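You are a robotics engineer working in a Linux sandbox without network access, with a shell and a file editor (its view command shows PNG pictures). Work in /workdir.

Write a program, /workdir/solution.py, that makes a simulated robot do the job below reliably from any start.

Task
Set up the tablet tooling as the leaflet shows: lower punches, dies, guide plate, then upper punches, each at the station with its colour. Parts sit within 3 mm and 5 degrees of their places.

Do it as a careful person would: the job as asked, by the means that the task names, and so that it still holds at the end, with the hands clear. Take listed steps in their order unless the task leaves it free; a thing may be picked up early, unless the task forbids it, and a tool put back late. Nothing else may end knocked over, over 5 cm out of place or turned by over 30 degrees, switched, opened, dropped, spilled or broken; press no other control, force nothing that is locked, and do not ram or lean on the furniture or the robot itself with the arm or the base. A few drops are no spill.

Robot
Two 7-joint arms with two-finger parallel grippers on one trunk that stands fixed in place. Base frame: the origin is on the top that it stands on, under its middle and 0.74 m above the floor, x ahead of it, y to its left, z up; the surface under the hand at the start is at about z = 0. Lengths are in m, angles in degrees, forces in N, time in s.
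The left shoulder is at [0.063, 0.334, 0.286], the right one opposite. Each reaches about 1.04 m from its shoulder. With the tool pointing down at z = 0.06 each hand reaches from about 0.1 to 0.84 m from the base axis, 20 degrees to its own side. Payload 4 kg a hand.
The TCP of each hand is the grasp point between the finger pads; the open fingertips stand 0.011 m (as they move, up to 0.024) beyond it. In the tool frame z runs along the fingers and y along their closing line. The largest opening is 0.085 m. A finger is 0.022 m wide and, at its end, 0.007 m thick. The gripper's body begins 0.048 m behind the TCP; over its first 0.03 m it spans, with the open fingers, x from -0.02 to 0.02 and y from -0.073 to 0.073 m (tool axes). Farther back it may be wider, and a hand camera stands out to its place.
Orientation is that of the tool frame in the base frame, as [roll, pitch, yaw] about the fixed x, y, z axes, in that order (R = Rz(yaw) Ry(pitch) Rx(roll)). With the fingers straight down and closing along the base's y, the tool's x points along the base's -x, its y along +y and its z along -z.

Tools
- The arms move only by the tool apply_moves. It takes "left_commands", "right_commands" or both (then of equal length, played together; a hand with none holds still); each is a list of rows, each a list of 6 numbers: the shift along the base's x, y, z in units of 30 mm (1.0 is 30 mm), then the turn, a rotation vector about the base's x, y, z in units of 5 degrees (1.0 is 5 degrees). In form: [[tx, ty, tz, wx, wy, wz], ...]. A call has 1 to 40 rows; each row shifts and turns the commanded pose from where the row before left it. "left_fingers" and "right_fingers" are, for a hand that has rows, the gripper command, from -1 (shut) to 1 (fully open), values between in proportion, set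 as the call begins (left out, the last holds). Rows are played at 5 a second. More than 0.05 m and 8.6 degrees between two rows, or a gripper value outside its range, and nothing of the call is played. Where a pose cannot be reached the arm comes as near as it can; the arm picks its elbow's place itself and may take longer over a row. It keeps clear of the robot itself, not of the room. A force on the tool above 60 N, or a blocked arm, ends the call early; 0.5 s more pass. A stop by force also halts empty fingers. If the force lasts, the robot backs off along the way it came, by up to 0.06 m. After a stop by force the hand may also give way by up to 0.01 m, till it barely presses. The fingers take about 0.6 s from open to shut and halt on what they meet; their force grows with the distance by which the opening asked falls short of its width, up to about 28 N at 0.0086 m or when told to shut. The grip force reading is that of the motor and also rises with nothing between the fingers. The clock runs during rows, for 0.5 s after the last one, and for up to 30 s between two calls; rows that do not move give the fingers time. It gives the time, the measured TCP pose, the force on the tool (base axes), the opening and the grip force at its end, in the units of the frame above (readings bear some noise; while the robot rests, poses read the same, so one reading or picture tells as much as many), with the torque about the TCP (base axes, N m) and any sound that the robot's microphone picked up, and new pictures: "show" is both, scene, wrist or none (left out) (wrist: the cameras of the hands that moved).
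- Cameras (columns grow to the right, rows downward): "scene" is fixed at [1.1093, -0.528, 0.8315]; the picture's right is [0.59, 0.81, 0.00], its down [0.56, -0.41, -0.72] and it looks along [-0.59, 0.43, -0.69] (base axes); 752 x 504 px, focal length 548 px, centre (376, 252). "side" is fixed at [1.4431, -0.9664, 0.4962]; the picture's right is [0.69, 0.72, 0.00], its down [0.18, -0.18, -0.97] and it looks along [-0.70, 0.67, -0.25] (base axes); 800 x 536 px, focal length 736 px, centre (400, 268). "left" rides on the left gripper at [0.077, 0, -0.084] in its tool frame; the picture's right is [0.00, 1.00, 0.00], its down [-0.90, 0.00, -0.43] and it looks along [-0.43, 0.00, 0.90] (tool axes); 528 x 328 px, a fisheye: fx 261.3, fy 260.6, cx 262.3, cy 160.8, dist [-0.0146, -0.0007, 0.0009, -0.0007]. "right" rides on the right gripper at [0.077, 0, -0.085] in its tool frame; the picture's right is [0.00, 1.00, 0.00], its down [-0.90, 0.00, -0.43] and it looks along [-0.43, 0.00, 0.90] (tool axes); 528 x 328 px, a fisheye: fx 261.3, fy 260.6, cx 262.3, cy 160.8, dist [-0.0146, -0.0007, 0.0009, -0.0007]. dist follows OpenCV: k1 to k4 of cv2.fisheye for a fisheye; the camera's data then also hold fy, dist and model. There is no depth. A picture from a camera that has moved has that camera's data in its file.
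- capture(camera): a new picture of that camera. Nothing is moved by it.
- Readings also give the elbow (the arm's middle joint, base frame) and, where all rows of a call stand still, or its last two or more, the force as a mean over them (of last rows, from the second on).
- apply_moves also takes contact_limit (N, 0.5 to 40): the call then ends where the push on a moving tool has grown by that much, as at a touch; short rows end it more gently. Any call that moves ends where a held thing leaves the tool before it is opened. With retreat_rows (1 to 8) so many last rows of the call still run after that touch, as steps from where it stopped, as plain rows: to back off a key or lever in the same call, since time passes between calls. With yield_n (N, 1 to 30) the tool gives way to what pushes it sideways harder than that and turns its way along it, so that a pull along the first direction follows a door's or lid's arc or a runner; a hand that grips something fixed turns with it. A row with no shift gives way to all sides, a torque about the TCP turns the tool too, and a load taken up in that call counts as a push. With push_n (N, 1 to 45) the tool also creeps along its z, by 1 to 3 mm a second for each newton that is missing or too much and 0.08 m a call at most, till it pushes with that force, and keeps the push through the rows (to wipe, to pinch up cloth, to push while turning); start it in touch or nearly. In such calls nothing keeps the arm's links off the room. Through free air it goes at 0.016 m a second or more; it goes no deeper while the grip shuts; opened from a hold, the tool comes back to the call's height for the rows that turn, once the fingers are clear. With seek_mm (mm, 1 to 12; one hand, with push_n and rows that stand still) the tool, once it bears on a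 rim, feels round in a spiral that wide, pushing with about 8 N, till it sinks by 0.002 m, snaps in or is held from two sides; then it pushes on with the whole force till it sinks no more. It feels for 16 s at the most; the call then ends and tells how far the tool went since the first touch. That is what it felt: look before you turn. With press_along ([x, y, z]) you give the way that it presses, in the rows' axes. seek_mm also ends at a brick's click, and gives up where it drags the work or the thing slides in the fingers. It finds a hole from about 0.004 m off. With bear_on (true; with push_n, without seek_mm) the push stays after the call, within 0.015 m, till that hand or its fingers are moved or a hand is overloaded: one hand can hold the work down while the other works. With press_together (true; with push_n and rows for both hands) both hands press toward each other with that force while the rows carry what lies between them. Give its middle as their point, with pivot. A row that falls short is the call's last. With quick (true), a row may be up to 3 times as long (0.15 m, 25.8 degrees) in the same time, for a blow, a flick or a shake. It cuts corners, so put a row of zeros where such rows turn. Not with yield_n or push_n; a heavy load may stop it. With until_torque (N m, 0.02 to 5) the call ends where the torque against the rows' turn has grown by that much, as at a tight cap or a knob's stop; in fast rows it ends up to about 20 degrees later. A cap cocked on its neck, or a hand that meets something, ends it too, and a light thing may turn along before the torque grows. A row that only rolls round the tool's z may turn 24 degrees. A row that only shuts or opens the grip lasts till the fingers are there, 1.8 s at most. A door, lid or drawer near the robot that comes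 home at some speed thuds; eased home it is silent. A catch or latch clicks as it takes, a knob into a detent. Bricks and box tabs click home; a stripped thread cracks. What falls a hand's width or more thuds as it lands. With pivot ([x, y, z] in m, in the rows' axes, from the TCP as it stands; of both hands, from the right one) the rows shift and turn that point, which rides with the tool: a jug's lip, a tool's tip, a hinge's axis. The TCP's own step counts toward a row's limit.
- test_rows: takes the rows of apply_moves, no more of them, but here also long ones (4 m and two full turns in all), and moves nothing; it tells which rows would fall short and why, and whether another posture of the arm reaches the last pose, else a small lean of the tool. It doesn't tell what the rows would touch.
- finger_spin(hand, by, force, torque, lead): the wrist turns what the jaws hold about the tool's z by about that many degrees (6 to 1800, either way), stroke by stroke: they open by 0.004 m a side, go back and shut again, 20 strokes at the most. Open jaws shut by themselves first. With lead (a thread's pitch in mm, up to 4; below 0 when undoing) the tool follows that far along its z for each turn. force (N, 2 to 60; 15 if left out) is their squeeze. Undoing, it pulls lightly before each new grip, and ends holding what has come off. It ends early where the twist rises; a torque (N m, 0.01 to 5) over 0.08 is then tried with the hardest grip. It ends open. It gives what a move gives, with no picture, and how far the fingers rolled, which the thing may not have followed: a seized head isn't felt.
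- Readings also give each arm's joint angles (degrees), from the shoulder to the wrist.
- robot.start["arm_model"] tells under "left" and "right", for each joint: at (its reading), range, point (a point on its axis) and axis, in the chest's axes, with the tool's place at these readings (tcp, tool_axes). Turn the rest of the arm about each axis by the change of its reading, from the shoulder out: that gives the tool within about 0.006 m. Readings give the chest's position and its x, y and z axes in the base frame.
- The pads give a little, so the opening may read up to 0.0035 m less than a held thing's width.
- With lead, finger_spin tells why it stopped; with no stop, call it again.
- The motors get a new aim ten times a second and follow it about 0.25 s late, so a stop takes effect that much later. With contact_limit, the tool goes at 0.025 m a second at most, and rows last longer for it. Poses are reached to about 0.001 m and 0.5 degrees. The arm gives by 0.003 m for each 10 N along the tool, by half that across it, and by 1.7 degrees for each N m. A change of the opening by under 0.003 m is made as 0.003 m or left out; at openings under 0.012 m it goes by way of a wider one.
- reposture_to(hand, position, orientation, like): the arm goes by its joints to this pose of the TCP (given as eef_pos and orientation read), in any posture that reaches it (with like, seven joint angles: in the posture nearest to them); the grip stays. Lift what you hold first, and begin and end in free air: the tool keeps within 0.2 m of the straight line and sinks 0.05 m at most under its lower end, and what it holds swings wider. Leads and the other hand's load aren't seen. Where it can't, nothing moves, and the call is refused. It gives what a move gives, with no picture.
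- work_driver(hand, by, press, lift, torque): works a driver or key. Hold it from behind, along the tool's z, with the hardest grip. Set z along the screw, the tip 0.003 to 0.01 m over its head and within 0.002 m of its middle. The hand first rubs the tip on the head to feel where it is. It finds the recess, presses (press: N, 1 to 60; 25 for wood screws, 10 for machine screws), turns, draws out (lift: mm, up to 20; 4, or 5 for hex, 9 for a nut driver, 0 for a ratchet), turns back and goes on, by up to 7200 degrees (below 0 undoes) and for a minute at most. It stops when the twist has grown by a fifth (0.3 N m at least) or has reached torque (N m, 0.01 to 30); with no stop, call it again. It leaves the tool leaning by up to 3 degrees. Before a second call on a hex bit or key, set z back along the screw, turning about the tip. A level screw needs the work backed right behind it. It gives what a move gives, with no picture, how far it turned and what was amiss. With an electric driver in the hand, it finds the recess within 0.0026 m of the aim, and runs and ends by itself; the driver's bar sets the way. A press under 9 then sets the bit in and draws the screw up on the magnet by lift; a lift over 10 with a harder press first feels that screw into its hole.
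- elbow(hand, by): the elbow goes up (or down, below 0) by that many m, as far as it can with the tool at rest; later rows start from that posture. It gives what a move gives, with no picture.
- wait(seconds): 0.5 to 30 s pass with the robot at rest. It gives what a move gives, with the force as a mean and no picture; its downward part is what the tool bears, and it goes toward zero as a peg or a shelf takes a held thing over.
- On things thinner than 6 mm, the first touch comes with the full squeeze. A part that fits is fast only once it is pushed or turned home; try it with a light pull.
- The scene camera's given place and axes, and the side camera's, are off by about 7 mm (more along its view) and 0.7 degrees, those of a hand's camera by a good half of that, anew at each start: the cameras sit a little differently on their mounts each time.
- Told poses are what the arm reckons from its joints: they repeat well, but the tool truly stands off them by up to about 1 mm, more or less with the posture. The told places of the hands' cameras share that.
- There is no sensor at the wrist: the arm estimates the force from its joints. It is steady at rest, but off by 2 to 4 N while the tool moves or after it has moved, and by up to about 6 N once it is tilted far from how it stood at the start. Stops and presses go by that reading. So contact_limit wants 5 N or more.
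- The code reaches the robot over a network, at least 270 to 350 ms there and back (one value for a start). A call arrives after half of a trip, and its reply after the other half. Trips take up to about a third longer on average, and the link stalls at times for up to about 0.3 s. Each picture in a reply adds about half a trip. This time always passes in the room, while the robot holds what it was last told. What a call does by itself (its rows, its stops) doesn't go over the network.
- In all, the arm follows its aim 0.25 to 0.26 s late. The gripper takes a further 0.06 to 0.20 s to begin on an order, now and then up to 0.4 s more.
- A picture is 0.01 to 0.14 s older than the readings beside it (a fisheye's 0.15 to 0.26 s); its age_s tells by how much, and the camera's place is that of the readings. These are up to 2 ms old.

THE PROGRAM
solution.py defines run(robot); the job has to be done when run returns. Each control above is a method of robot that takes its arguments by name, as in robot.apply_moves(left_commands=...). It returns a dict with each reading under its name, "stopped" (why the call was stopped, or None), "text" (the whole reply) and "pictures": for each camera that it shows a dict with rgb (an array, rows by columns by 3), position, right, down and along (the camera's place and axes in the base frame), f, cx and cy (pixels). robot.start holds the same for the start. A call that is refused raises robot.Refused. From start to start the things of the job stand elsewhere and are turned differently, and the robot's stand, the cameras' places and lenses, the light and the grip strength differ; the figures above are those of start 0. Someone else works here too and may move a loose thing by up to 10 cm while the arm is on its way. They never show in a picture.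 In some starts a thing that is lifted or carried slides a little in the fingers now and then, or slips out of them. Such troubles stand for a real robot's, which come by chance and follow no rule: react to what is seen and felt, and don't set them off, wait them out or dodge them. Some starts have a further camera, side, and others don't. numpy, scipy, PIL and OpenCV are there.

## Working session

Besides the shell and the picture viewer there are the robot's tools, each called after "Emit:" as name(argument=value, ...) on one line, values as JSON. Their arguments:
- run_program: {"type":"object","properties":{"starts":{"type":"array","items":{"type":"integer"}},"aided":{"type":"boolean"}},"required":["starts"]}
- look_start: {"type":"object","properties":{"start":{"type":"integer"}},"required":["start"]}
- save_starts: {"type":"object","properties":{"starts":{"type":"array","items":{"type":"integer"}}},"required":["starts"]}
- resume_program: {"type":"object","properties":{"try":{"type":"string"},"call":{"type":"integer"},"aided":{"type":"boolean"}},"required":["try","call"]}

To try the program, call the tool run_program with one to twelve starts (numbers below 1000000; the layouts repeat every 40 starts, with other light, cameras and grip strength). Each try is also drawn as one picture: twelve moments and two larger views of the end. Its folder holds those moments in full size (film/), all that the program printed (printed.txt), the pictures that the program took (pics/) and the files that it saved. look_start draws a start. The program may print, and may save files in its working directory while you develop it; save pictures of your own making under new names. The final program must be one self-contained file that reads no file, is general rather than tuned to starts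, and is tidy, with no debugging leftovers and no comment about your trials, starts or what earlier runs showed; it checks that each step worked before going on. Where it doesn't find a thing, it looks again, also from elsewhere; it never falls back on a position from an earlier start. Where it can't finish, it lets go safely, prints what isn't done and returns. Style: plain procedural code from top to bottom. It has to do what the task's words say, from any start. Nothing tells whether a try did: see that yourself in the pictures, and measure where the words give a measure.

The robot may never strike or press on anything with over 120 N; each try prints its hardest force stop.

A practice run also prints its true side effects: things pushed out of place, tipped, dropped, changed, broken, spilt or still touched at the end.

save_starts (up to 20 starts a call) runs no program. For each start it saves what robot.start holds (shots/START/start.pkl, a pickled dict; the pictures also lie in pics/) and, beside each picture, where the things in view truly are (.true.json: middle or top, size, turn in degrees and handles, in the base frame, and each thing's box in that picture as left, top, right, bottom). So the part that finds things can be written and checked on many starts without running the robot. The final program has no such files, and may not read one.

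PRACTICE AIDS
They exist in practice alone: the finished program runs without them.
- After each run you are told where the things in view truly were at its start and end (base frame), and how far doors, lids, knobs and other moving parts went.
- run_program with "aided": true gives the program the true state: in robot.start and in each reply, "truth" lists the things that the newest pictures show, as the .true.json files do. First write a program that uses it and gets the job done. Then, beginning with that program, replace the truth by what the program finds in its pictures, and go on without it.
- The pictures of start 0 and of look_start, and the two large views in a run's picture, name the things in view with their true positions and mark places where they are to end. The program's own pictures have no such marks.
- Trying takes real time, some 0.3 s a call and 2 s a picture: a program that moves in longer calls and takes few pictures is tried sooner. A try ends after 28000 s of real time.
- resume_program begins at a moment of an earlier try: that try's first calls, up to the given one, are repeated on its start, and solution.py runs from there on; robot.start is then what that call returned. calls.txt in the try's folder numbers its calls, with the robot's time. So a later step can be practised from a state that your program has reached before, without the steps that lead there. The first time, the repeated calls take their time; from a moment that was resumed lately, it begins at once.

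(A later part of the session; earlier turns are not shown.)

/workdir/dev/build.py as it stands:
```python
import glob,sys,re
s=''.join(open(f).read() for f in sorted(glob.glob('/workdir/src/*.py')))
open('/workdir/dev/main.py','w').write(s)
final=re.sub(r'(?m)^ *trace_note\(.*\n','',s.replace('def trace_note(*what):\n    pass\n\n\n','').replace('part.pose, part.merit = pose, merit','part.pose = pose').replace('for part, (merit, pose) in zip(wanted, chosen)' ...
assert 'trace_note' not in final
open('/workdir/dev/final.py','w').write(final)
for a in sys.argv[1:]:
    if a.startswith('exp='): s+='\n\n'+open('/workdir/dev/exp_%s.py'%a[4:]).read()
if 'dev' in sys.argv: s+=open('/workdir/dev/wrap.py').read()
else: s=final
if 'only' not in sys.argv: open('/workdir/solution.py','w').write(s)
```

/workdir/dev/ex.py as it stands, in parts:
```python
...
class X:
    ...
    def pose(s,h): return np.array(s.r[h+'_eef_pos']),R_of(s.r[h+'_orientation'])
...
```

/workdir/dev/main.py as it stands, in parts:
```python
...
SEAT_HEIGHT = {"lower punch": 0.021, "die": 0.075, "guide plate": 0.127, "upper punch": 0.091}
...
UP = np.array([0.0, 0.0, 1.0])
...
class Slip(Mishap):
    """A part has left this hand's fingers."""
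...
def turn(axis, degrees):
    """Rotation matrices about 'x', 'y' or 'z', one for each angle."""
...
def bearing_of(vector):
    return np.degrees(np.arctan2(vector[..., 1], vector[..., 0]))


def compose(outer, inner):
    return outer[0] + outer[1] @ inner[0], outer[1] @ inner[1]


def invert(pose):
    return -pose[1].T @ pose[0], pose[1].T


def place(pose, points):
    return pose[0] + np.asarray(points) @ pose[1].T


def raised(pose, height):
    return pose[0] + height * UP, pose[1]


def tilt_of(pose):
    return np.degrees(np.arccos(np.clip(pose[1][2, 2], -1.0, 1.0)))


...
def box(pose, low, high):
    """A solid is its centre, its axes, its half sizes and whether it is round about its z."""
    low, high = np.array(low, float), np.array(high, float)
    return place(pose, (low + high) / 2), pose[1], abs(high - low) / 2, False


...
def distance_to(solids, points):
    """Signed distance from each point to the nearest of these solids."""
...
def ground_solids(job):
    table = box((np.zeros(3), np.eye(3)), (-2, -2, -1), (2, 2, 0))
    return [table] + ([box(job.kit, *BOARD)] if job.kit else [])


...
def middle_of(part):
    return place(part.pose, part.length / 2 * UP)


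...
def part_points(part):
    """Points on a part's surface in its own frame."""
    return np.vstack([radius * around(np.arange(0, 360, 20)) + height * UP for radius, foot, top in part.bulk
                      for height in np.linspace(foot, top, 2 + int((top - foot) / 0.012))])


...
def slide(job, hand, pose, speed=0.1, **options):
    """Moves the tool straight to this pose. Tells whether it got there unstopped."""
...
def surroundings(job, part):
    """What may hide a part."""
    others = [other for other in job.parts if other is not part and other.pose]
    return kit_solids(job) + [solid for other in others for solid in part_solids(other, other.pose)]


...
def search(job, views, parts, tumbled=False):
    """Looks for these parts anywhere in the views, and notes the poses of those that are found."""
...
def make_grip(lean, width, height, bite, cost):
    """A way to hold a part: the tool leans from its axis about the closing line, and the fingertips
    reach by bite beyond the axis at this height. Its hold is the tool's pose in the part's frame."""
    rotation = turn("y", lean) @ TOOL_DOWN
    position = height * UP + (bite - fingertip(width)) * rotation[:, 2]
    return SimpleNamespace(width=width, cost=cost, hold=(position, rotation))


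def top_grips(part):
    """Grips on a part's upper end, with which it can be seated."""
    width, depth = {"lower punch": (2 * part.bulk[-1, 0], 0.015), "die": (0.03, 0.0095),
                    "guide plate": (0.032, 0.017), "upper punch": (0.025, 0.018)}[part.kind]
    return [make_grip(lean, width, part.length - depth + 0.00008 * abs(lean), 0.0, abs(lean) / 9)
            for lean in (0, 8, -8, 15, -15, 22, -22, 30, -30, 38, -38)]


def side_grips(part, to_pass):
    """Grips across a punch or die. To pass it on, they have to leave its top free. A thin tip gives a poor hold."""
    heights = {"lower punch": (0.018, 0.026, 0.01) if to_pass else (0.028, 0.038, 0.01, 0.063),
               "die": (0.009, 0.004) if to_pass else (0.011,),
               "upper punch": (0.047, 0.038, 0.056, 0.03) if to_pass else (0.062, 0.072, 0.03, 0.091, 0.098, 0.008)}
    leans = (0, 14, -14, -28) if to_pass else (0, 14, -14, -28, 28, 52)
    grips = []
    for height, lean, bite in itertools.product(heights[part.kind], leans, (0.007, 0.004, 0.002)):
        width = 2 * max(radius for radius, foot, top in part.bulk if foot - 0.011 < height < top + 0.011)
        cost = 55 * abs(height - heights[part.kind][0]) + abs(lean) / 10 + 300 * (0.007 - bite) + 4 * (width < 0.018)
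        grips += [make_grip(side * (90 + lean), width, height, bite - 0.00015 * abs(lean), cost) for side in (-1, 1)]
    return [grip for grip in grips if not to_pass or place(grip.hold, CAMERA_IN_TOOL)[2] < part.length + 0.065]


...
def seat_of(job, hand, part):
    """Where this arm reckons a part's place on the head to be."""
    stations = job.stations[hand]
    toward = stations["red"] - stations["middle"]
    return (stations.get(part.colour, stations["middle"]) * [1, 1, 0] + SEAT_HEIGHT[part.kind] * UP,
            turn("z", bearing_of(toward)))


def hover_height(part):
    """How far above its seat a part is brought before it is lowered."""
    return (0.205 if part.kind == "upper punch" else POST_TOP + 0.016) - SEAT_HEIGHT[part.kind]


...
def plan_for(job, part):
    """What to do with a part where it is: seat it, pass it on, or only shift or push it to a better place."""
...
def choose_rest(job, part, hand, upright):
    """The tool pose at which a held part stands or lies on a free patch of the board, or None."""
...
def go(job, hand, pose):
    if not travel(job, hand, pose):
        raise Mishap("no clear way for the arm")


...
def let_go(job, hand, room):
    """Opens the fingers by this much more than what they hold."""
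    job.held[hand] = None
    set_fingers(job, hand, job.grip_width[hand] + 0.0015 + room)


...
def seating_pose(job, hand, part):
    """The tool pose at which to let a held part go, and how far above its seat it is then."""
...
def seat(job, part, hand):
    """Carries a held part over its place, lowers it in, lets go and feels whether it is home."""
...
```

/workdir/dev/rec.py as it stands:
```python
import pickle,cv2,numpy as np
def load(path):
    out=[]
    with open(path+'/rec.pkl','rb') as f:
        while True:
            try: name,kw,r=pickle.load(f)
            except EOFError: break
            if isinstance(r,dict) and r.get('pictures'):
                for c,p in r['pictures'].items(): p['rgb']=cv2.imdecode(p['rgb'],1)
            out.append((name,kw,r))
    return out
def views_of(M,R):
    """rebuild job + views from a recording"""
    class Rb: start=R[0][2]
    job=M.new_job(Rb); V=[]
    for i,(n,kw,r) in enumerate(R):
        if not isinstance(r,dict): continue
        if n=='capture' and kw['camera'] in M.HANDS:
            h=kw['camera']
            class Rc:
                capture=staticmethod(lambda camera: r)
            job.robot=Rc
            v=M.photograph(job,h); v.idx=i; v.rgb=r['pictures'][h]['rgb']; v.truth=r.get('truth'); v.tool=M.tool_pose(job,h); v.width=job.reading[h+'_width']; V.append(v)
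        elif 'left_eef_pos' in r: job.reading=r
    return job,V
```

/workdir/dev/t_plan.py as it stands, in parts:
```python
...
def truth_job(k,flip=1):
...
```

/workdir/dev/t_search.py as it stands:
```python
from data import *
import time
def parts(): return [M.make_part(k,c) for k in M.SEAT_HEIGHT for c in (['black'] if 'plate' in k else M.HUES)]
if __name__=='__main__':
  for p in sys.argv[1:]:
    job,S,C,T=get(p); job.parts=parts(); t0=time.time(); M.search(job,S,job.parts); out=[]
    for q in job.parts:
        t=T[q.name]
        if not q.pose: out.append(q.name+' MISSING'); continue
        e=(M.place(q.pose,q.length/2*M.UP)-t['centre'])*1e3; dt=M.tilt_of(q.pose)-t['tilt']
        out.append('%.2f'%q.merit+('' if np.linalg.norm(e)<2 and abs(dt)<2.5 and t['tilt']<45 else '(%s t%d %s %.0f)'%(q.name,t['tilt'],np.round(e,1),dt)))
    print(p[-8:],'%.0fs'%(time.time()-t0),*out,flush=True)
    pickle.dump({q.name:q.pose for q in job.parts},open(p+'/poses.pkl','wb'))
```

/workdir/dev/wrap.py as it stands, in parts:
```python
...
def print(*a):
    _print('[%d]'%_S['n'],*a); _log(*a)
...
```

```bash
cd /workdir && cat > dev/bias.py <<'EOF'
import sys,glob,re,pickle,numpy as np,collections
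np.set_printoptions(precision=2,suppress=True)
D=collections.defaultdict(list)
for d in sorted(glob.glob('/workdir/runs/01[34]_start*')):
    f=open(d+'/rec.pkl','rb'); head=None; R=[]
    while True:
        try: name,kw,r=pickle.load(f)
        except EOFError: break
        R.append((name,kw))
        if isinstance(r,dict) and not head:
            for t in r.get('truth') or []:
                if t['name']=='tooling head': head=t
    L=open(d+'/log.txt').read().split('\n'); last={}
    for l in L:
        m=re.search(r'\[(\d+) t=\d+\] +(.*?) in hand kept.*? at \[(.*?)\].*ERR \[(.*?)\] tilt \d+ \((\d+)\)',l)
        if m and m[1]==m[5]: last[m[2]]=(np.array(m[3].split(),float),np.array(m[4].split(),float),R[int(m[1])][1].get('camera'))
        m=re.search(r'\] +(.*?) felt True.*? at \[(.*?)\]',l)
        if m and m[1] in last:
            est,err,hand=last.pop(m[1]); seat=np.array(m[2].split(),float)
            c=np.array(head['centre'][:2])*1e3; col=m[1].split()[0]
            k={'red':-45,'yellow':45,'green':135,'blue':225}.get(col)
            ts=c if k is None else c+38*np.array([np.cos(np.radians(k+head['yaw']-90)),np.sin(np.radians(k+head['yaw']-90))])
            D[hand,m[1].split()[1]].append(np.r_[seat[:2]-ts,err[:2],seat[:2]-err[:2]-ts])
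for k,v in sorted(D.items()):
    v=np.array(v); print(k,len(v),'seat err',v[:,:2].mean(0),v[:,:2].std(0),'part err',v[:,2:4].mean(0),v[:,2:4].std(0),'net',v[:,4:].mean(0),v[:,4:].std(0),'max',np.linalg.norm(v[:,4:],axis=1).max().round(2))
EOF
python3 dev/bias.py
```

```text
('left', 'die') 10 seat err [ 0.25 -0.02] [0.5  0.31] part err [0.04 0.1 ] [0.43 0.61] net [ 0.21 -0.12] [0.53 0.58] max 1.94
('left', 'lower') 20 seat err [-0.07 -0.09] [0.38 0.44] part err [ 0.02 -0.07] [0.41 0.61] net [-0.09 -0.02] [0.46 0.44] max 1.08
('left', 'plate') 24 seat err [0.02 0.03] [0.38 0.49] part err [-0.18 -0.17] [0.64 0.58] net [0.2 0.2] [0.66 0.66] max 2.02
('left', 'upper') 73 seat err [0.02 0.03] [0.38 0.49] part err [-0.05 -0.24] [0.49 0.59] net [0.07 0.27] [0.46 0.54] max 1.66
('right', 'die') 83 seat err [0.05 0.23] [0.67 0.63] part err [0.07 0.31] [0.68 0.56] net [-0.02 -0.08] [0.43 0.52] max 1.52
('right', 'lower') 76 seat err [0.08 0.27] [0.63 0.58] part err [-0.04  0.08] [0.62 0.69] net [0.12 0.19] [0.51 0.56] max 1.73
('right', 'upper') 23 seat err [0.12 0.19] [0.74 0.64] part err [ 0.07 -0.06] [0.69 0.46] net [0.05 0.25] [0.47 0.52] max 1.4
```

```bash
cd /workdir && cat dev/t_ho.py; cat dev/t_plan.py | head -60; cat dev/lay.py | head -40
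```

```text
from t_plan import *
for k in map(int,sys.argv[1:]):
    job=truth_job(k); out=[]; T=time.time()
    for kind in M.SEAT_HEIGHT:
        while todo:=[q for q in job.parts if q.kind==kind and not q.seated and q.pose]:
            plans=[M.plan_for(job,q) for q in todo]; i=np.argmin([p.cost if p else 99 for p in plans]); q,p=todo[i],plans[i]
            nm=q.colour[0]+kind[0]
            if not p: out.append(q.name+' NONE')
            elif p.purpose=='push': out.append('%s push %s %.1f %s'%(nm,p.hand[0],p.cost,[M.place(M.invert(job.kit),M.place(t,.024*M.UP))*1e3 for t in p.stroke]))
            elif p.purpose!='seat' or p.cost>3.5:
                job.in_hand[p.hand]=M.invert(p.hold); job.grip_width[p.hand]=p.width
                tool=next(M.choose_handover(job,p.hand,q,p.hold,p.width),None) if p.purpose=='pass' else M.choose_rest(job,q,p.hand,M.tilt_of(q.pose)<20) if p.purpose=='shift' else None
                out.append('%s %s %s %.1f h%.0f '%(nm,p.purpose,p.hand[0],p.cost,M.place(p.hold,M.fingertip(p.width)*M.UP)[2]*1e3)+('%s'%(tool[0]*100).round() if tool else ''))
            q.seated=True; q.pose=M.seat_of(job,'left',q)
    print(k,'%.0fs'%(time.time()-T),' | '.join(out),flush=True)
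from data import *
from t_search import parts
import json,time
def truth_job(k,flip=1):
    st=pickle.load(open(f'../shots/{k}/start.pkl','rb'))
    class Rb: start=st
    job=M.new_job(Rb); T={}
    for f in glob.glob(f'../shots/{k}/pics/*.true.json'):
        j=json.load(open(f)); j=j if isinstance(j,list) else j['things']
        for t in j: T[t['name'].replace('punch guide','guide')]=t
    h=T['tooling head']; mid=np.r_[h['centre'][:2],.089]; job.kit=(mid*[1,1,0],M.turn('z',h['yaw']-90))
    for hand in M.HANDS: job.stations[hand]=dict(zip(['red','yellow','green','blue'],M.station_centres(mid,h['yaw']-135)),middle=mid)
    job.parts=parts()
    for q in job.parts:
        t=T.get(q.name)
        if not t: continue
        c=np.array(t['centre'])
        if t['tilt']<1: q.pose=(np.r_[c[:2],t['foot_top_z'][0]],M.turn('z',t['yaw']+45)); continue
        best=None
        for az in ([t['yaw']-90] if t['tilt']>60 else range(0,360,10)):
            R=M.turn('z',az)@M.turn('y',t['tilt']); pose=(c-R[:,2]*q.length/2,R)
            g=np.sort(M.distance_to(M.ground_solids(job)+M.kit_solids(job),M.place(pose,M.part_points(q))))[:20].mean()
            if best is None or g>best[0]: best=(g,pose)
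        q.pose=best[1]
    return job
if __name__=='__main__':
  for k in map(int,sys.argv[1:]):
    job=truth_job(k); t0=time.time(); out=[]
    for kind in M.SEAT_HEIGHT:
        while todo:=[q for q in job.parts if q.kind==kind and not q.seated and q.pose]:
            plans=[M.plan_for(job,q) for q in todo]; i=np.argmin([p.cost if p else 99 for p in plans]); q,p=todo[i],plans[i]
            if not p: out.append(q.name+' NONE')
            elif p.purpose=='push': out.append('%s push %s %.1f %s'%(q.name,p.hand,p.cost,[M.place(M.invert(job.kit),M.place(t,.024*M.UP))*1e3 for t in p.stroke]))
            else:
                R=q.pose[1]@p.hold[1]; c=p.cost%10 if p.purpose!='seat' else p.cost
                if c>3 or p.purpose!='seat': out.append('%s%s:%s %s %.1f t%.0f h%.0f r%.0f'%(q.colour[0],kind[0],p.purpose,p.hand[0],c,np.degrees(np.arccos(-R[2,2])),M.place(p.hold,M.fingertip(p.width)*M.UP)[2]*1e3,(p.opening-p.width)*1e3))
            q.seated=True; q.pose=M.seat_of(job,'left',q)
    print(k,'%.0fs'%(time.time()-t0),' | '.join(out),flush=True)
import json,pickle,glob,numpy as np
for s in range(40):
    st=pickle.load(open(f'shots/{s}/start.pkl','rb'))
    T={}
    for f in glob.glob(f'shots/{s}/pics/*.true.json'):
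        for t in json.load(open(f))['things']: T[t['name']]=t
    h=T['tooling head']; l=T['tooling leaflet']
    odd=[(n.replace(' punch','P').replace('punch guide ',''),t['tilt'],t['centre'][2]) for n,t in T.items() if t['tilt']>1]
    print(s,len(T),'side' in st['pictures'],'head',h['centre'][:2],h['yaw'],'leaf',l['centre'][:2],l['yaw'],odd)
```

```bash
cd /workdir/dev && cat > t_mc.py <<'EOF'
"""planner on crossed and jittered layouts"""
from t_plan import *
import copy
base={}
def lay(k):
    if k not in base: base[k]=truth_job(k)
    return copy.deepcopy(base[k])
def settle(job,q):
    """drops a lying part on the ground, trying small pitches"""
    best=None; mid=M.middle_of(q); az=M.bearing_of(q.pose[1][:,2]); G=M.ground_solids(job); P=M.part_points(q)
    for tilt in np.arange(78,103,1.5):
        R=M.turn('z',az)@M.turn('y',tilt); pts=mid*[1,1,0]+(P-q.length/2*M.UP)@R.T
        fl=M.BOARD_TOP*(M.distance_to([M.box(job.kit,*M.BOARD)],pts*[1,1,0])<0); z=(fl-pts[:,2]).max()
        if best is None or z<best[0]: best=(z,R)
    q.pose=(mid*[1,1,0]+best[0]*M.UP-best[1][:,2]*q.length/2,best[1])
def sample(seed):
    rng=np.random.default_rng(seed); a,b=rng.integers(40,size=2); job=lay(a); src=lay(b)
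    move=M.compose(job.kit,M.invert(src.kit))
    for q,s in zip(job.parts,src.parts): q.pose=M.compose(move,s.pose) if s.pose else None
    for q in job.parts:
        if q.pose and M.tilt_of(q.pose)>60:
            old=q.pose; mid=M.middle_of(q)
            for _ in range(30):
                R=M.turn('z',rng.uniform(-35,35)+180*rng.integers(2)); sh=np.r_[rng.uniform(-.02,.02,2),0]
                q.pose=(mid+sh+R@(old[0]-mid),R@old[1]); settle(job,q)
                if M.distance_to(M.surroundings(job,q),M.place(q.pose,M.part_points(q))).min()>.002: break
            else: q.pose=old
    return job,a,b
def solve(job):
    out=[]
    for kind in M.SEAT_HEIGHT:
        while todo:=[q for q in job.parts if q.kind==kind and not q.seated and q.pose]:
            plans=[M.plan_for(job,q) for q in todo]; i=np.argmin([p.cost+3*q.attempts if p else 99 for p,q in zip(plans,todo)]); q,p=todo[i],plans[i]
            nm=q.colour[0]+kind[0]; q.attempts+=1
            where='%s az%.0f'%((M.place(M.invert(job.kit),M.middle_of(q))*1e3).round(),M.bearing_of(job.kit[1].T@q.pose[1][:,2]))
            if not p or q.attempts>5: out.append('%s FAIL %s base %s'%(nm,where,(M.middle_of(q)*1e3).round()))
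            elif p.purpose=='push':
                out.append('%s push %.1f'%(nm,p.cost)); d=p.stroke[1][0]-p.stroke[0][0]; d=d*(1-.016/np.linalg.norm(d))
                q.pose=(q.pose[0]+d*.9,q.pose[1]); settle(job,q); continue
            elif p.purpose=='shift':
                job.in_hand[p.hand]=M.invert(p.hold); job.grip_width[p.hand]=p.width
                tool=M.choose_rest(job,q,p.hand,job.in_hand[p.hand][1][2,2]<-.7)
                out.append('%s shift %.1f w%.0f %s'%(nm,p.cost,p.width*1e3,'' if tool else 'NOREST'))
                if tool: q.pose=M.compose(tool,job.in_hand[p.hand])
                continue
            elif p.cost>(15 if p.purpose=='pass' else 5): out.append('%s %s %.1f'%(nm,p.purpose,p.cost))
            q.seated=True; q.pose=M.seat_of(job,'left',q)
    return out
if __name__=='__main__':
    for seed in (range(int(sys.argv[1]),int(sys.argv[2])) if sys.argv[1]!='-' else map(int,sys.argv[2:])):
        job,a,b=sample(seed); T=time.time(); out=solve(job)
        print(seed,a,b,job.kit[0][:2]*1e3,round(M.bearing_of(job.kit[1][:,0])),'%.0fs'%(time.time()-T),' | '.join(out),flush=True)
EOF
head -5 data.py; (timeout 560 python3 t_mc.py 0 150 > /tmp/mc1.txt 2>&1 & timeout 560 python3 t_mc.py 150 300 > /tmp/mc2.txt 2>&1; wait); wc -l /tmp/mc?.txt; grep -h "FAIL\|NOREST\|Error" /tmp/mc?.txt | cut -c1-220
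```

```text
import os; os.environ['OMP_NUM_THREADS']=os.environ['OPENBLAS_NUM_THREADS']='1'
import sys; sys.path.insert(0,'/workdir/dev')
from rec import *; import main as M
import glob,os
np.set_printoptions(precision=2,suppress=True,linewidth=170)
  39 /tmp/mc1.txt
  29 /tmp/mc2.txt
  68 total
```

```bash
cd /workdir/dev && cat /tmp/mc1.txt /tmp/mc2.txt | cut -c1-170; (nohup python3 t_mc.py 39 150 > /tmp/mc3.txt 2>&1 &); (nohup python3 t_mc.py 179 290 > /tmp/mc4.txt 2>&1 &)
```

```text
0 34 25 [565. -25.] 0 13s gl seat 5.1 | ru seat 7.3
1 18 20 [565.  75.] 0 13s 
2 33 10 [515.  75.] 0 13s 
3 32 3 [565.  75.] 0 10s 
4 29 37 [565. 125.] 0 14s 
5 26 32 [565. 175.] 0 17s yl shift 18.2 w20 
6 17 21 [565. 125.] 0 22s ru pass 17.3
7 37 25 [565.  75.] 0 17s 
8 28 13 [565. -25.] 0 11s 
9 16 34 [565.  75.] 0 25s ru shift 17.1 w25 
10 31 38 [565.  25.] 0 8s 
11 5 5 [565. 125.] 0 11s 
12 24 10 [565.  75.] 0 15s 
13 35 34 [515. 175.] 0 13s ru pass 15.0
14 6 33 [565. -25.] 0 17s 
15 37 27 [565.  75.] 0 16s ru pass 17.2
16 21 22 [515. 125.] 0 11s 
17 29 33 [565. 125.] 0 22s ru shift 16.9 w25 
18 35 15 [515. 175.] 0 7s 
19 23 16 [565.  25.] 0 5s 
20 35 11 [515. 175.] 0 7s 
21 12 31 [565. 125.] 0 10s 
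22 30 14 [465.  75.] 0 6s 
23 1 27 [515. 125.] 0 20s ru shift 17.0 w20 
24 15 13 [565. -25.] 0 9s 
25 20 6 [565.  75.] 0 9s 
26 34 19 [565. -25.] 0 10s 
27 0 27 [515. -25.] 0 10s 
28 26 34 [565. 175.] 0 19s ru pass 18.3
29 37 2 [565.  75.] 0 12s 
30 4 9 [565.  25.] 0 15s 
31 21 36 [515. 125.] 0 24s ru shift 19.0 w25 
32 35 6 [515. 175.] 0 9s 
33 35 17 [515. 175.] 0 8s 
34 2 0 [565. 175.] 0 17s 
35 4 13 [565.  25.] 0 8s 
36 15 7 [565. -25.] 0 13s 
37 6 28 [565. -25.] 0 10s 
38 9 19 [565.  75.] 0 11s 
150 20 0 [565.  75.] 0 16s 
151 29 19 [565. 125.] 0 12s 
152 27 8 [488.  28.] 45 27s gl seat 5.4
153 27 37 [488.  28.] 45 83s ru push 20.7 | ru pass 18.5
154 12 23 [565. 125.] 0 20s 
155 4 12 [565.  25.] 0 7s 
156 39 5 [488.  28.] 45 33s ru shift 20.3 w20 
157 1 10 [515. 125.] 0 12s 
158 16 38 [565.  75.] 0 7s 
159 35 32 [515. 175.] 0 16s 
160 2 22 [565. 175.] 0 21s ru shift 17.2 w25 
161 39 18 [488.  28.] 45 27s ru pass 18.0
162 21 2 [515. 125.] 0 8s 
163 17 32 [565. 125.] 0 13s 
164 22 2 [565. 175.] 0 12s 
165 23 18 [565.  25.] 0 14s ru pass 17.8
166 37 28 [565.  75.] 0 7s 
167 30 4 [465.  75.] 0 12s 
168 15 10 [565. -25.] 0 10s 
169 36 19 [565.  75.] 0 12s 
170 31 31 [565.  25.] 0 9s 
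171 31 4 [565.  25.] 0 10s 
172 13 6 [565.  75.] 0 10s 
173 33 2 [515.  75.] 0 9s 
174 14 36 [565.  75.] 0 14s 
175 29 22 [565. 125.] 0 14s 
176 8 36 [515. -75.] 0 38s ru push 19.0
177 27 19 [488.  28.] 45 27s ru pass 16.9
178 22 30 [565. 175.] 0 14s 
```

```bash
cd /workdir && cat > dev/exp_wrong.py <<'EOF'
_seat=seat
_done={}
_rng=np.random.default_rng()
def seat(job,part,hand):
    others=[p.colour for p in job.parts if p.kind==part.kind and not p.seated and p is not part]
    if part.kind not in ('die','upper punch') or _done.get(part.kind,0)>=2 or not others or part.attempts>1: return _seat(job,part,hand)
    _done[part.kind]=_done.get(part.kind,0)+1
    wrong=str(_rng.choice(others)); st=job.stations[hand]; old=st[part.colour]
    class Fake: pass
    real=seat_of
    globals()['seat_of']=lambda j,h,p: (j.stations[h][wrong]*[1,1,0]+SEAT_HEIGHT[p.kind]*UP,real(j,h,p)[1])
    try:
        tool,drop=seating_pose(job,hand,part)
        go(job,hand,raised(tool,hover_height(part)-drop))
        off=np.r_[_rng.normal(size=2)*0.0015,0]
        slide(job,hand,raised((tool[0]+off,tool[1]),(0.024 if part.kind=='die' else 0.05)-drop),contact_limit=8)
    finally: globals()['seat_of']=real
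    let_go(job,hand,0.008)
    slide(job,hand,raised(job.commanded[hand],0.05))
    print('TESTDROP',part.name,'into',wrong)
    raise Slip(hand)
EOF
python3 - <<'EOF'
p='/workdir/src/d_plan.py'; s=open(p).read()
a=s[s.index('def top_grips'):s.index('def side_grips')]
b='''def top_grips(part):
    """Grips on a part's upper end, with which it can be seated. The shallow one can draw a die from a wrong station."""
    width, depth = {"lower punch": (2 * part.bulk[-1, 0], 0.015), "die": (0.03, 0.0095),
                    "guide plate": (0.032, 0.017), "upper punch": (0.025, 0.018)}[part.kind]
    grips = [make_grip(lean, width, part.length - depth + 0.00008 * abs(lean), 0.0, abs(lean) / 9)
             for lean in (0, 8, -8, 15, -15, 22, -22, 30, -30, 38, -38)]
    return grips + [make_grip(0, width, part.length - 0.006, 0.0, 6.0)] if part.kind == "die" else grips


'''
open(p,'w').write(s.replace(a,b))
EOF
python3 dev/build.py dev exp=wrong && cp dev/main.py dev/main_016.py; grep -n '.\{121,\}' dev/final.py; cat /tmp/mc3.txt /tmp/mc4.txt | wc -l
```

```text
0
```

```bash
pgrep -af t_mc; cat /tmp/mc3.txt /tmp/mc4.txt | head
```

```text
(no output)
```

Emit:
run_program(starts=[200,201,204,207], aided=true)

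```text
start 200: the program ran to its end; ended at 2214 s after 956 calls; force stops 0; side effects: none; picture: runs/016_start200/film.png
truly, at the start (base frame, m): red lower punch middle [0.712, -0.312, 0.01], turned 95.0 degrees; red die middle [0.54, -0.269, 0.02], turned 164.0 degrees; red upper punch middle [0.538, 0.343, 0.019], turned -38.0 degrees; yellow lower punch middle [0.665, -0.184, 0.044], turned -98.0 degrees; yellow die middle [0.507, -0.414, 0.017], turned -80.0 degrees; yellow upper punch middle [0.432, 0.222, 0.057], turned 162.0 degrees; green lower punch middle [0.605, -0.435, 0.035], turned -24.0 degrees; green die middle [0.452, -0.165, 0.02], turned 165.0 degrees; green upper punch middle [0.462, 0.089, 0.057], turned 108.0 degrees; blue lower punch middle [0.657, -0.236, 0.044], turned 165.0 degrees; blue die middle [0.543, -0.322, 0.02], turned -63.0 degrees; blue upper punch middle [0.475, 0.255, 0.057], turned 90.0 degrees; punch guide plate middle [0.579, 0.205, 0.028], turned -93.0 degrees; tooling head middle [0.515, -0.025, 0.074], turned 90.0 degrees; tooling leaflet middle [0.25, -0.069, 0.133], turned 95.0 degrees; tooling kit board middle [0.535, -0.025, 0.028], turned 90.0 degrees
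truly, at the end (base frame, m): red lower punch middle [0.542, -0.052, 0.056], turned -174.0 degrees; red die middle [0.542, -0.051, 0.086], turned -177.0 degrees; red upper punch middle [0.542, -0.051, 0.138], turned -8.0 degrees; yellow lower punch middle [0.542, 0.002, 0.056], turned -6.0 degrees; yellow die middle [0.542, 0.002, 0.086], turned 58.0 degrees; yellow upper punch middle [0.488, 0.001, 0.139], turned 161.0 degrees; green lower punch middle [0.488, 0.002, 0.056], turned -36.0 degrees; green die middle [0.488, 0.002, 0.086], turned 112.0 degrees; green upper punch middle [0.595, 0.09, 0.057], turned -19.0 degrees; blue lower punch middle [0.488, -0.052, 0.056], turned 166.0 degrees; blue die middle [0.488, -0.052, 0.086], turned -5.0 degrees; blue upper punch middle [0.489, -0.052, 0.139], turned -17.0 degrees; punch guide plate middle [0.515, -0.025, 0.146], turned -88.0 degrees
[170] TESTDROP green die into yellow
[170] green die: it slipped out of the fingers
[196] TESTDROP red die into blue
[196] red die: it slipped out of the fingers
[346] TESTDROP yellow upper punch into green
[346] yellow upper punch: it slipped out of the fingers
[443] TESTDROP blue upper punch into green
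[443] blue upper punch: it slipped out of the fingers
[505] green upper punch: the way down to its place was blocked
[537] green upper punch: the way down to its place was blocked
[671] green upper punch: the way down to its place was blocked
[702] green upper punch: the way down to its place was blocked
[734] green upper punch: the way down to its place was blocked
[764] green upper punch: the way down to its place was blocked
[795] green upper punch: the way down to its place was blocked
[954] Stopped: the yellow upper punch could not be seated.
[956] Not done: yellow upper punch, green upper punch
[956] real 2993 cpu 288

start 201: the program ran to its end; ended at 1311 s after 526 calls; force stops 0; side effects: none; picture: runs/016_start201/film.png
truly, at the start (base frame, m): red lower punch middle [0.595, -0.175, 0.044], turned 90.0 degrees; red die middle [0.475, -0.103, 0.02], turned 90.0 degrees; red upper punch middle [0.435, 0.448, 0.02], turned -18.0 degrees; yellow lower punch middle [0.656, -0.021, 0.044], turned -25.0 degrees; yellow die middle [0.505, -0.266, 0.016], turned 44.0 degrees; yellow upper punch middle [0.432, 0.375, 0.057], turned 6.0 degrees; green lower punch middle [0.595, -0.309, 0.035], turned -93.0 degrees; green die middle [0.457, -0.03, 0.02], turned 9.0 degrees; green upper punch middle [0.51, 0.279, 0.057], turned 85.0 degrees; blue lower punch middle [0.657, -0.097, 0.044], turned -131.0 degrees; blue die middle [0.507, -0.165, 0.02], turned 99.0 degrees; blue upper punch middle [0.556, 0.422, 0.057], turned 73.0 degrees; punch guide plate middle [0.652, 0.343, 0.028], turned 13.0 degrees; tooling leaflet middle [0.229, 0.041, 0.133], turned 89.0 degrees; tooling head middle [0.515, 0.125, 0.074], turned 90.0 degrees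; tooling kit board middle [0.535, 0.125, 0.028], turned 90.0 degrees
truly, at the end (base frame, m): red lower punch middle [0.541, 0.099, 0.056], turned -166.0 degrees; red die middle [0.541, 0.099, 0.086], turned -8.0 degrees; red upper punch middle [0.542, 0.099, 0.138], turned -90.0 degrees; yellow lower punch middle [0.54, 0.152, 0.056], turned -102.0 degrees; yellow die middle [0.54, 0.152, 0.086], turned 179.0 degrees; yellow upper punch middle [0.54, 0.152, 0.138], turned 57.0 degrees; green lower punch middle [0.486, 0.151, 0.056], turned -140.0 degrees; green die middle [0.487, 0.151, 0.086], turned -26.0 degrees; green upper punch middle [0.487, 0.151, 0.139], turned -27.0 degrees; blue lower punch middle [0.488, 0.097, 0.056], turned -123.0 degrees; blue die middle [0.488, 0.097, 0.086], turned 149.0 degrees; blue upper punch middle [0.488, 0.097, 0.138], turned 56.0 degrees; punch guide plate middle [0.514, 0.125, 0.146], turned 2.0 degrees
[152] TESTDROP red die into yellow
[152] red die: it slipped out of the fingers
[180] TESTDROP blue die into green
[180] blue die: it slipped out of the fingers
[196] blue die: it is not where it was seen
[356] TESTDROP yellow upper punch into blue
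[356] yellow upper punch: it slipped out of the fingers
[378] green upper punch: it cannot be seated as it is held
[526] The tooling is set up.
[526] real 2044 cpu 240

start 204: the program ran to its end; ended at 2178 s after 899 calls; force stops 0; side effects: none; picture: runs/016_start204/film.png
truly, at the start (base frame, m): red lower punch middle [0.609, -0.292, 0.044], turned 133.0 degrees; red die middle [0.509, -0.199, 0.02], turned 169.0 degrees; red upper punch middle [0.551, 0.408, 0.018], turned -138.0 degrees; yellow lower punch middle [0.583, -0.163, 0.044], turned 81.0 degrees; yellow die middle [0.443, -0.397, 0.011], turned 119.0 degrees; yellow upper punch middle [0.493, 0.212, 0.057], turned -4.0 degrees; green lower punch middle [0.616, -0.394, 0.035], turned 140.0 degrees; green die middle [0.522, -0.121, 0.02], turned -39.0 degrees; green upper punch middle [0.557, 0.182, 0.057], turned 140.0 degrees; blue lower punch middle [0.691, -0.195, 0.044], turned -73.0 degrees; blue die middle [0.525, -0.261, 0.02], turned 90.0 degrees; blue upper punch middle [0.487, 0.306, 0.057], turned 16.0 degrees; punch guide plate middle [0.728, 0.201, 0.028], turned -114.0 degrees; tooling leaflet middle [0.244, -0.065, 0.133], turned 83.0 degrees; tooling head middle [0.565, 0.025, 0.074], turned 90.0 degrees; tooling kit board middle [0.585, 0.025, 0.028], turned 90.0 degrees
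truly, at the end (base frame, m): red lower punch middle [0.592, -0.002, 0.056], turned -120.0 degrees; red die middle [0.592, -0.002, 0.086], turned 172.0 degrees; red upper punch middle [0.592, -0.002, 0.138], turned -79.0 degrees; yellow lower punch middle [0.592, 0.052, 0.056], turned 10.0 degrees; yellow die middle [0.592, 0.052, 0.086], turned -159.0 degrees; yellow upper punch middle [0.523, -0.119, 0.057], turned 51.0 degrees; green lower punch middle [0.538, 0.052, 0.056], turned 109.0 degrees; green die middle [0.538, 0.052, 0.086], turned -24.0 degrees; green upper punch middle [0.537, 0.052, 0.138], turned 141.0 degrees; blue lower punch middle [0.538, -0.002, 0.056], turned -65.0 degrees; blue die middle [0.538, -0.002, 0.086], turned 151.0 degrees; blue upper punch middle [0.591, 0.052, 0.145], turned 66.0 degrees; punch guide plate middle [0.565, 0.025, 0.146], turned -179.0 degrees
[152] TESTDROP red die into blue
[152] red die: it slipped out of the fingers
[174] green die: it cannot be seated as it is held
[322] TESTDROP blue upper punch into yellow
[322] blue upper punch: it slipped out of the fingers
[414] TESTDROP yellow upper punch into red
[414] yellow upper punch: it slipped out of the fingers
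[527] yellow upper punch: the way down to its place was blocked
[592] yellow upper punch: the way down to its place was blocked
[624] yellow upper punch: the way down to its place was blocked
[679] yellow upper punch: the way down to its place was blocked
[708] yellow upper punch: the way down to its place was blocked
[740] yellow upper punch: the way down to its place was blocked
[897] Stopped: the yellow upper punch could not be seated.
[899] Not done: yellow upper punch, blue upper punch
[899] real 2884 cpu 210

start 207: the program ran to its end; ended at 2236 s after 875 calls; force stops 0; side effects: wt upper red on the floor; picture: runs/016_start207/film.png
truly, at the start (base frame, m): red lower punch middle [0.757, -0.127, 0.044], turned 135.0 degrees; red die middle [0.621, -0.161, 0.02], turned 135.0 degrees; red upper punch middle [0.223, 0.286, 0.019], turned 61.0 degrees; yellow lower punch middle [0.684, 0.033, 0.044], turned -22.0 degrees; yellow die middle [0.735, -0.228, 0.02], turned 12.0 degrees; yellow upper punch middle [0.301, 0.159, 0.057], turned 135.0 degrees; green lower punch middle [0.823, -0.119, 0.044], turned 129.0 degrees; green die middle [0.58, -0.12, 0.02], turned 135.0 degrees; green upper punch middle [0.383, 0.122, 0.057], turned 112.0 degrees; blue lower punch middle [0.673, -0.124, 0.044], turned -88.0 degrees; blue die middle [0.662, -0.202, 0.02], turned 135.0 degrees; blue upper punch middle [0.229, 0.182, 0.057], turned -28.0 degrees; punch guide plate middle [0.487, 0.264, 0.027], turned -122.0 degrees; tooling leaflet middle [0.237, -0.171, 0.133], turned 146.0 degrees; tooling head middle [0.488, 0.028, 0.074], turned 135.0 degrees; tooling kit board middle [0.502, 0.042, 0.028], turned 135.0 degrees
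truly, at the end (base frame, m): red lower punch middle [0.526, 0.028, 0.056], turned -79.0 degrees; red die middle [0.526, 0.029, 0.086], turned 59.0 degrees; red upper punch middle [0.898, 0.414, -0.729], turned 175.0 degrees; yellow lower punch middle [0.488, 0.066, 0.056], turned -79.0 degrees; yellow die middle [0.488, 0.066, 0.086], turned 55.0 degrees; yellow upper punch middle [0.488, 0.066, 0.138], turned 68.0 degrees; green lower punch middle [0.45, 0.028, 0.056], turned 108.0 degrees; green die middle [0.45, 0.029, 0.086], turned -32.0 degrees; green upper punch middle [0.45, 0.029, 0.138], turned -65.0 degrees; blue lower punch middle [0.488, -0.009, 0.056], turned -55.0 degrees; blue die middle [0.488, -0.01, 0.086], turned -120.0 degrees; blue upper punch middle [0.526, 0.028, 0.145], turned -33.0 degrees; punch guide plate middle [0.488, 0.028, 0.146], turned -136.0 degrees
[152] TESTDROP green die into yellow
[152] green die: it slipped out of the fingers
[201] red die: it has moved
[220] blue die: it slipped out of the fingers
[257] blue die: it has moved
[307] TESTDROP yellow die into blue
[307] yellow die: it slipped out of the fingers
[409] TESTDROP green upper punch into yellow
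[409] green upper punch: it slipped out of the fingers
[470] TESTDROP blue upper punch into red
[470] blue upper punch: it slipped out of the fingers
[638] red upper punch: it slipped out of the fingers
[872] Stopped: the red upper punch could not be seated.
[875] Not done: red upper punch, blue upper punch
[875] real 2824 cpu 337
```

```bash
cd /workdir; python3 dev/build.py; cat /tmp/mc3.txt /tmp/mc4.txt | wc -l; grep -h "FAIL\|NOREST\|Error" /tmp/mc?.txt | cut -c1-220; echo; awk -F'[][ ]' '$2>=470' runs/016_start207/log.txt | grep -v REFUSED | cut -c1-200 | head -50
```

```text
222

[470 t=1122] TESTDROP blue upper punch into red
[470 t=1122] blue upper punch: it slipped out of the fingers
[479 t=1146]     blue upper punch search for ['blue upper punch']  at [488.   29.1  47.5] tilt 0.0 moved [0. 0. 0.] ERR [-37.    0.1 -97.5] tilt 0 (479)
[513 t=1223]     blue upper punch search for ['blue upper punch']  at [488.   29.1  47.5] tilt 0.0 moved [0. 0. 0.] ERR [-37.    0.1 -97.5] tilt 0 (513)
[555 t=1339]     blue upper punch search for ['blue upper punch']  at [488.   29.1  47.5] tilt 0.0 moved [0. 0. 0.] ERR [-37.    0.1 -97.5] tilt 0 (555)
[558 t=1356]     green upper punch locate 1 m=0.80 at [488.2  67.5 143. ] tilt 0.9 moved [0.3 0.8 0.7] ERR [0.2 0.5 0. ] tilt 1 (558)
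[558 t=1356]     green upper punch plan seat right 0.7  at [488.2  67.5 143. ] tilt 0.9 moved [0. 0. 0.] ERR [0.2 0.5 0. ] tilt 1 (558)
[562 t=1367]     green upper punch last look 0.76/0.94 m=0.79 at [488.4  67.5 143.5] tilt 0.6 moved [ 0.2 -0.   0.5] ERR [0.4 0.5 0.5] tilt 1 (562)
[565 t=1374]     green upper punch grip 24.7 of 25.0  at [488.4  67.5 143.5] tilt 0.6 moved [0. 0. 0.] ERR [0.4 0.5 0.5] tilt 1 (562)
[569 t=1384]     green upper punch in hand kept 0.78 m=0.80 at [450.   29.3 251.6] tilt 0.2 moved [-0.   0.  -0.7] ERR [-0.   0.3 -0.4] tilt 0 (569)
[572 t=1391]     green upper punch lowered, short -0.7 drop 0.0 F [-0.7, -0.2, 2.1]  at [450.5  29.1 137.8] tilt 0.1 moved [0. 0. 0.] ERR [ 5.000e-01  1.000e-01 -1.142e+02] tilt 0 (569)
[577 t=1401]     green upper punch felt True -0.1  at [450.   29.1 138.5] tilt 0.0 moved [0. 0. 0.] ERR [ 0.000e+00  1.000e-01 -1.135e+02] tilt 0 (569)
[581 t=1413]     yellow upper punch locate 1 m=0.74 at [299.8 159.2  56.5] tilt 0.0 moved [-0.2 -0.1 -0.2] ERR [-1.2  0.2 -0.5] tilt 0 (581)
[581 t=1413]     yellow upper punch plan seat left 0.7  at [299.8 159.2  56.5] tilt 0.0 moved [0. 0. 0.] ERR [-1.2  0.2 -0.5] tilt 0 (581)
[585 t=1419]     yellow upper punch last look 0.79/0.94 m=0.78 at [299.7 159.2  56.5] tilt 0.0 moved [-0.1  0.   0. ] ERR [-1.3  0.2 -0.5] tilt 0 (585)
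[588 t=1425]     yellow upper punch grip 24.5 of 25.0  at [299.7 159.2  56.5] tilt 0.0 moved [0. 0. 0.] ERR [-1.3  0.2 -0.5] tilt 0 (585)
[592 t=1433]     yellow upper punch in hand kept 0.75 m=0.78 at [487.2  66.5 252.2] tilt 0.2 moved [-0.  -0.  -0.2] ERR [-0.8  0.5 -0.8] tilt 0 (592)
[595 t=1441]     yellow upper punch lowered, short -0.3 drop 0.0 F [1.2, -0.1, 2.0]  at [487.6  66.2 138.2] tilt 0.1 moved [0. 0. 0.] ERR [  -0.4    0.2 -114.8] tilt 0 (592)
[600 t=1450]     yellow upper punch felt True -0.9  at [487.2  66.5 138.5] tilt 0.0 moved [0. 0. 0.] ERR [  -0.8    0.5 -114.5] tilt 0 (592)
[607 t=1469]     red upper punch locate 2 m=0.78 at [222.7 286.6  18.5] tilt 85.9 moved [ 0.8  0.8 -0.8] ERR [-0.3  0.6 -0.5] tilt 87 (607)
[607 t=1469]     red upper punch plan pass right 15.1  at [222.7 286.6  18.5] tilt 85.9 moved [0. 0. 0.] ERR [-0.3  0.6 -0.5] tilt 87 (607)
[611 t=1481]     red upper punch last look 0.75/0.95 m=0.78 at [222.7 286.8  18.6] tilt 86.1 moved [0.  0.2 0.1] ERR [-0.3  0.8 -0.4] tilt 87 (611)
[614 t=1488]     red upper punch grip 18.7 of 19.6  at [222.7 286.8  18.6] tilt 86.1 moved [0. 0. 0.] ERR [-0.3  0.8 -0.4] tilt 87 (611)
[619 t=1508]     red upper punch in hand kept 0.78 m=0.80 at [590.6 -80.5 315.8] tilt 0.3 moved [-0.  -0.  -1.5] ERR [ 0.6  0.5 -0.2] tilt 1 (619)
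[624 t=1523]     red upper punch offered m=0.78 at [589.4 -81.6 316.3] tilt 0.7 moved [-0.9 -1.4  0.3] ERR [-0.6 -0.6 -0.7] tilt 1 (624)
[628 t=1530]     red upper punch last look 0.72/0.92 m=0.78 at [589.7 -81.6 316.4] tilt 0.7 moved [ 0.3 -0.1  0.1] ERR [-0.3 -0.6 -0.6] tilt 1 (628)
[631 t=1537]     red upper punch grip 24.7 of 25.0  at [589.7 -81.6 316.4] tilt 0.7 moved [0. 0. 0.] ERR [-0.3 -0.6 -0.6] tilt 1 (628)
[636 t=1551]     red upper punch in hand kept 0.73 m=0.79 at [524.8  28.3 251.5] tilt 0.2 moved [-0.  -0.  -0.9] ERR [-0.2 -0.7 -0.5] tilt 0 (636)
[638 t=1556] red upper punch: it slipped out of the fingers
[639 t=1558] apply_moves ['heard: thud, thud']
[640 t=1561] reposture_to ['heard: thud, thud, thud']
[647 t=1578]     red upper punch search for ['red upper punch']  at [488.   29.1  47.5] tilt 0.0 moved [0. 0. 0.] ERR [-410.  -384.9  776.5] tilt 87 (647)
[680 t=1654]     red upper punch search for ['red upper punch']  at [488.   29.1  47.5] tilt 0.0 moved [0. 0. 0.] ERR [-410.  -384.9  776.5] tilt 87 (680)
[722 t=1781]     red upper punch search for ['red upper punch']  at [488.   29.1  47.5] tilt 0.0 moved [0. 0. 0.] ERR [-410.  -384.9  776.5] tilt 87 (722)
[755 t=1887]     red upper punch search for ['red upper punch', 'blue upper punch']  at [488.   29.1  47.5] tilt 0.0 moved [0. 0. 0.] ERR [-410.  -384.9  776.5] tilt 87 (755)
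[797 t=2005]     red upper punch search for ['red upper punch', 'blue upper punch']  at [488.   29.1  47.5] tilt 0.0 moved [0. 0. 0.] ERR [-410.  -384.9  776.5] tilt 87 (797)
[830 t=2098]     red upper punch search for ['red upper punch', 'blue upper punch']  at [488.   29.1  47.5] tilt 0.0 moved [0. 0. 0.] ERR [-410.  -384.9  776.5] tilt 87 (830)
[872 t=2213]     red upper punch search for ['red upper punch', 'blue upper punch']  at [488.   29.1  47.5] tilt 0.0 moved [0. 0. 0.] ERR [-410.  -384.9  776.5] tilt 87 (872)
[872 t=2213] Stopped: the red upper punch could not be seated.
[875 t=2236] Not done: red upper punch, blue upper punch
[875 t=2236] real 2824 cpu 337
```

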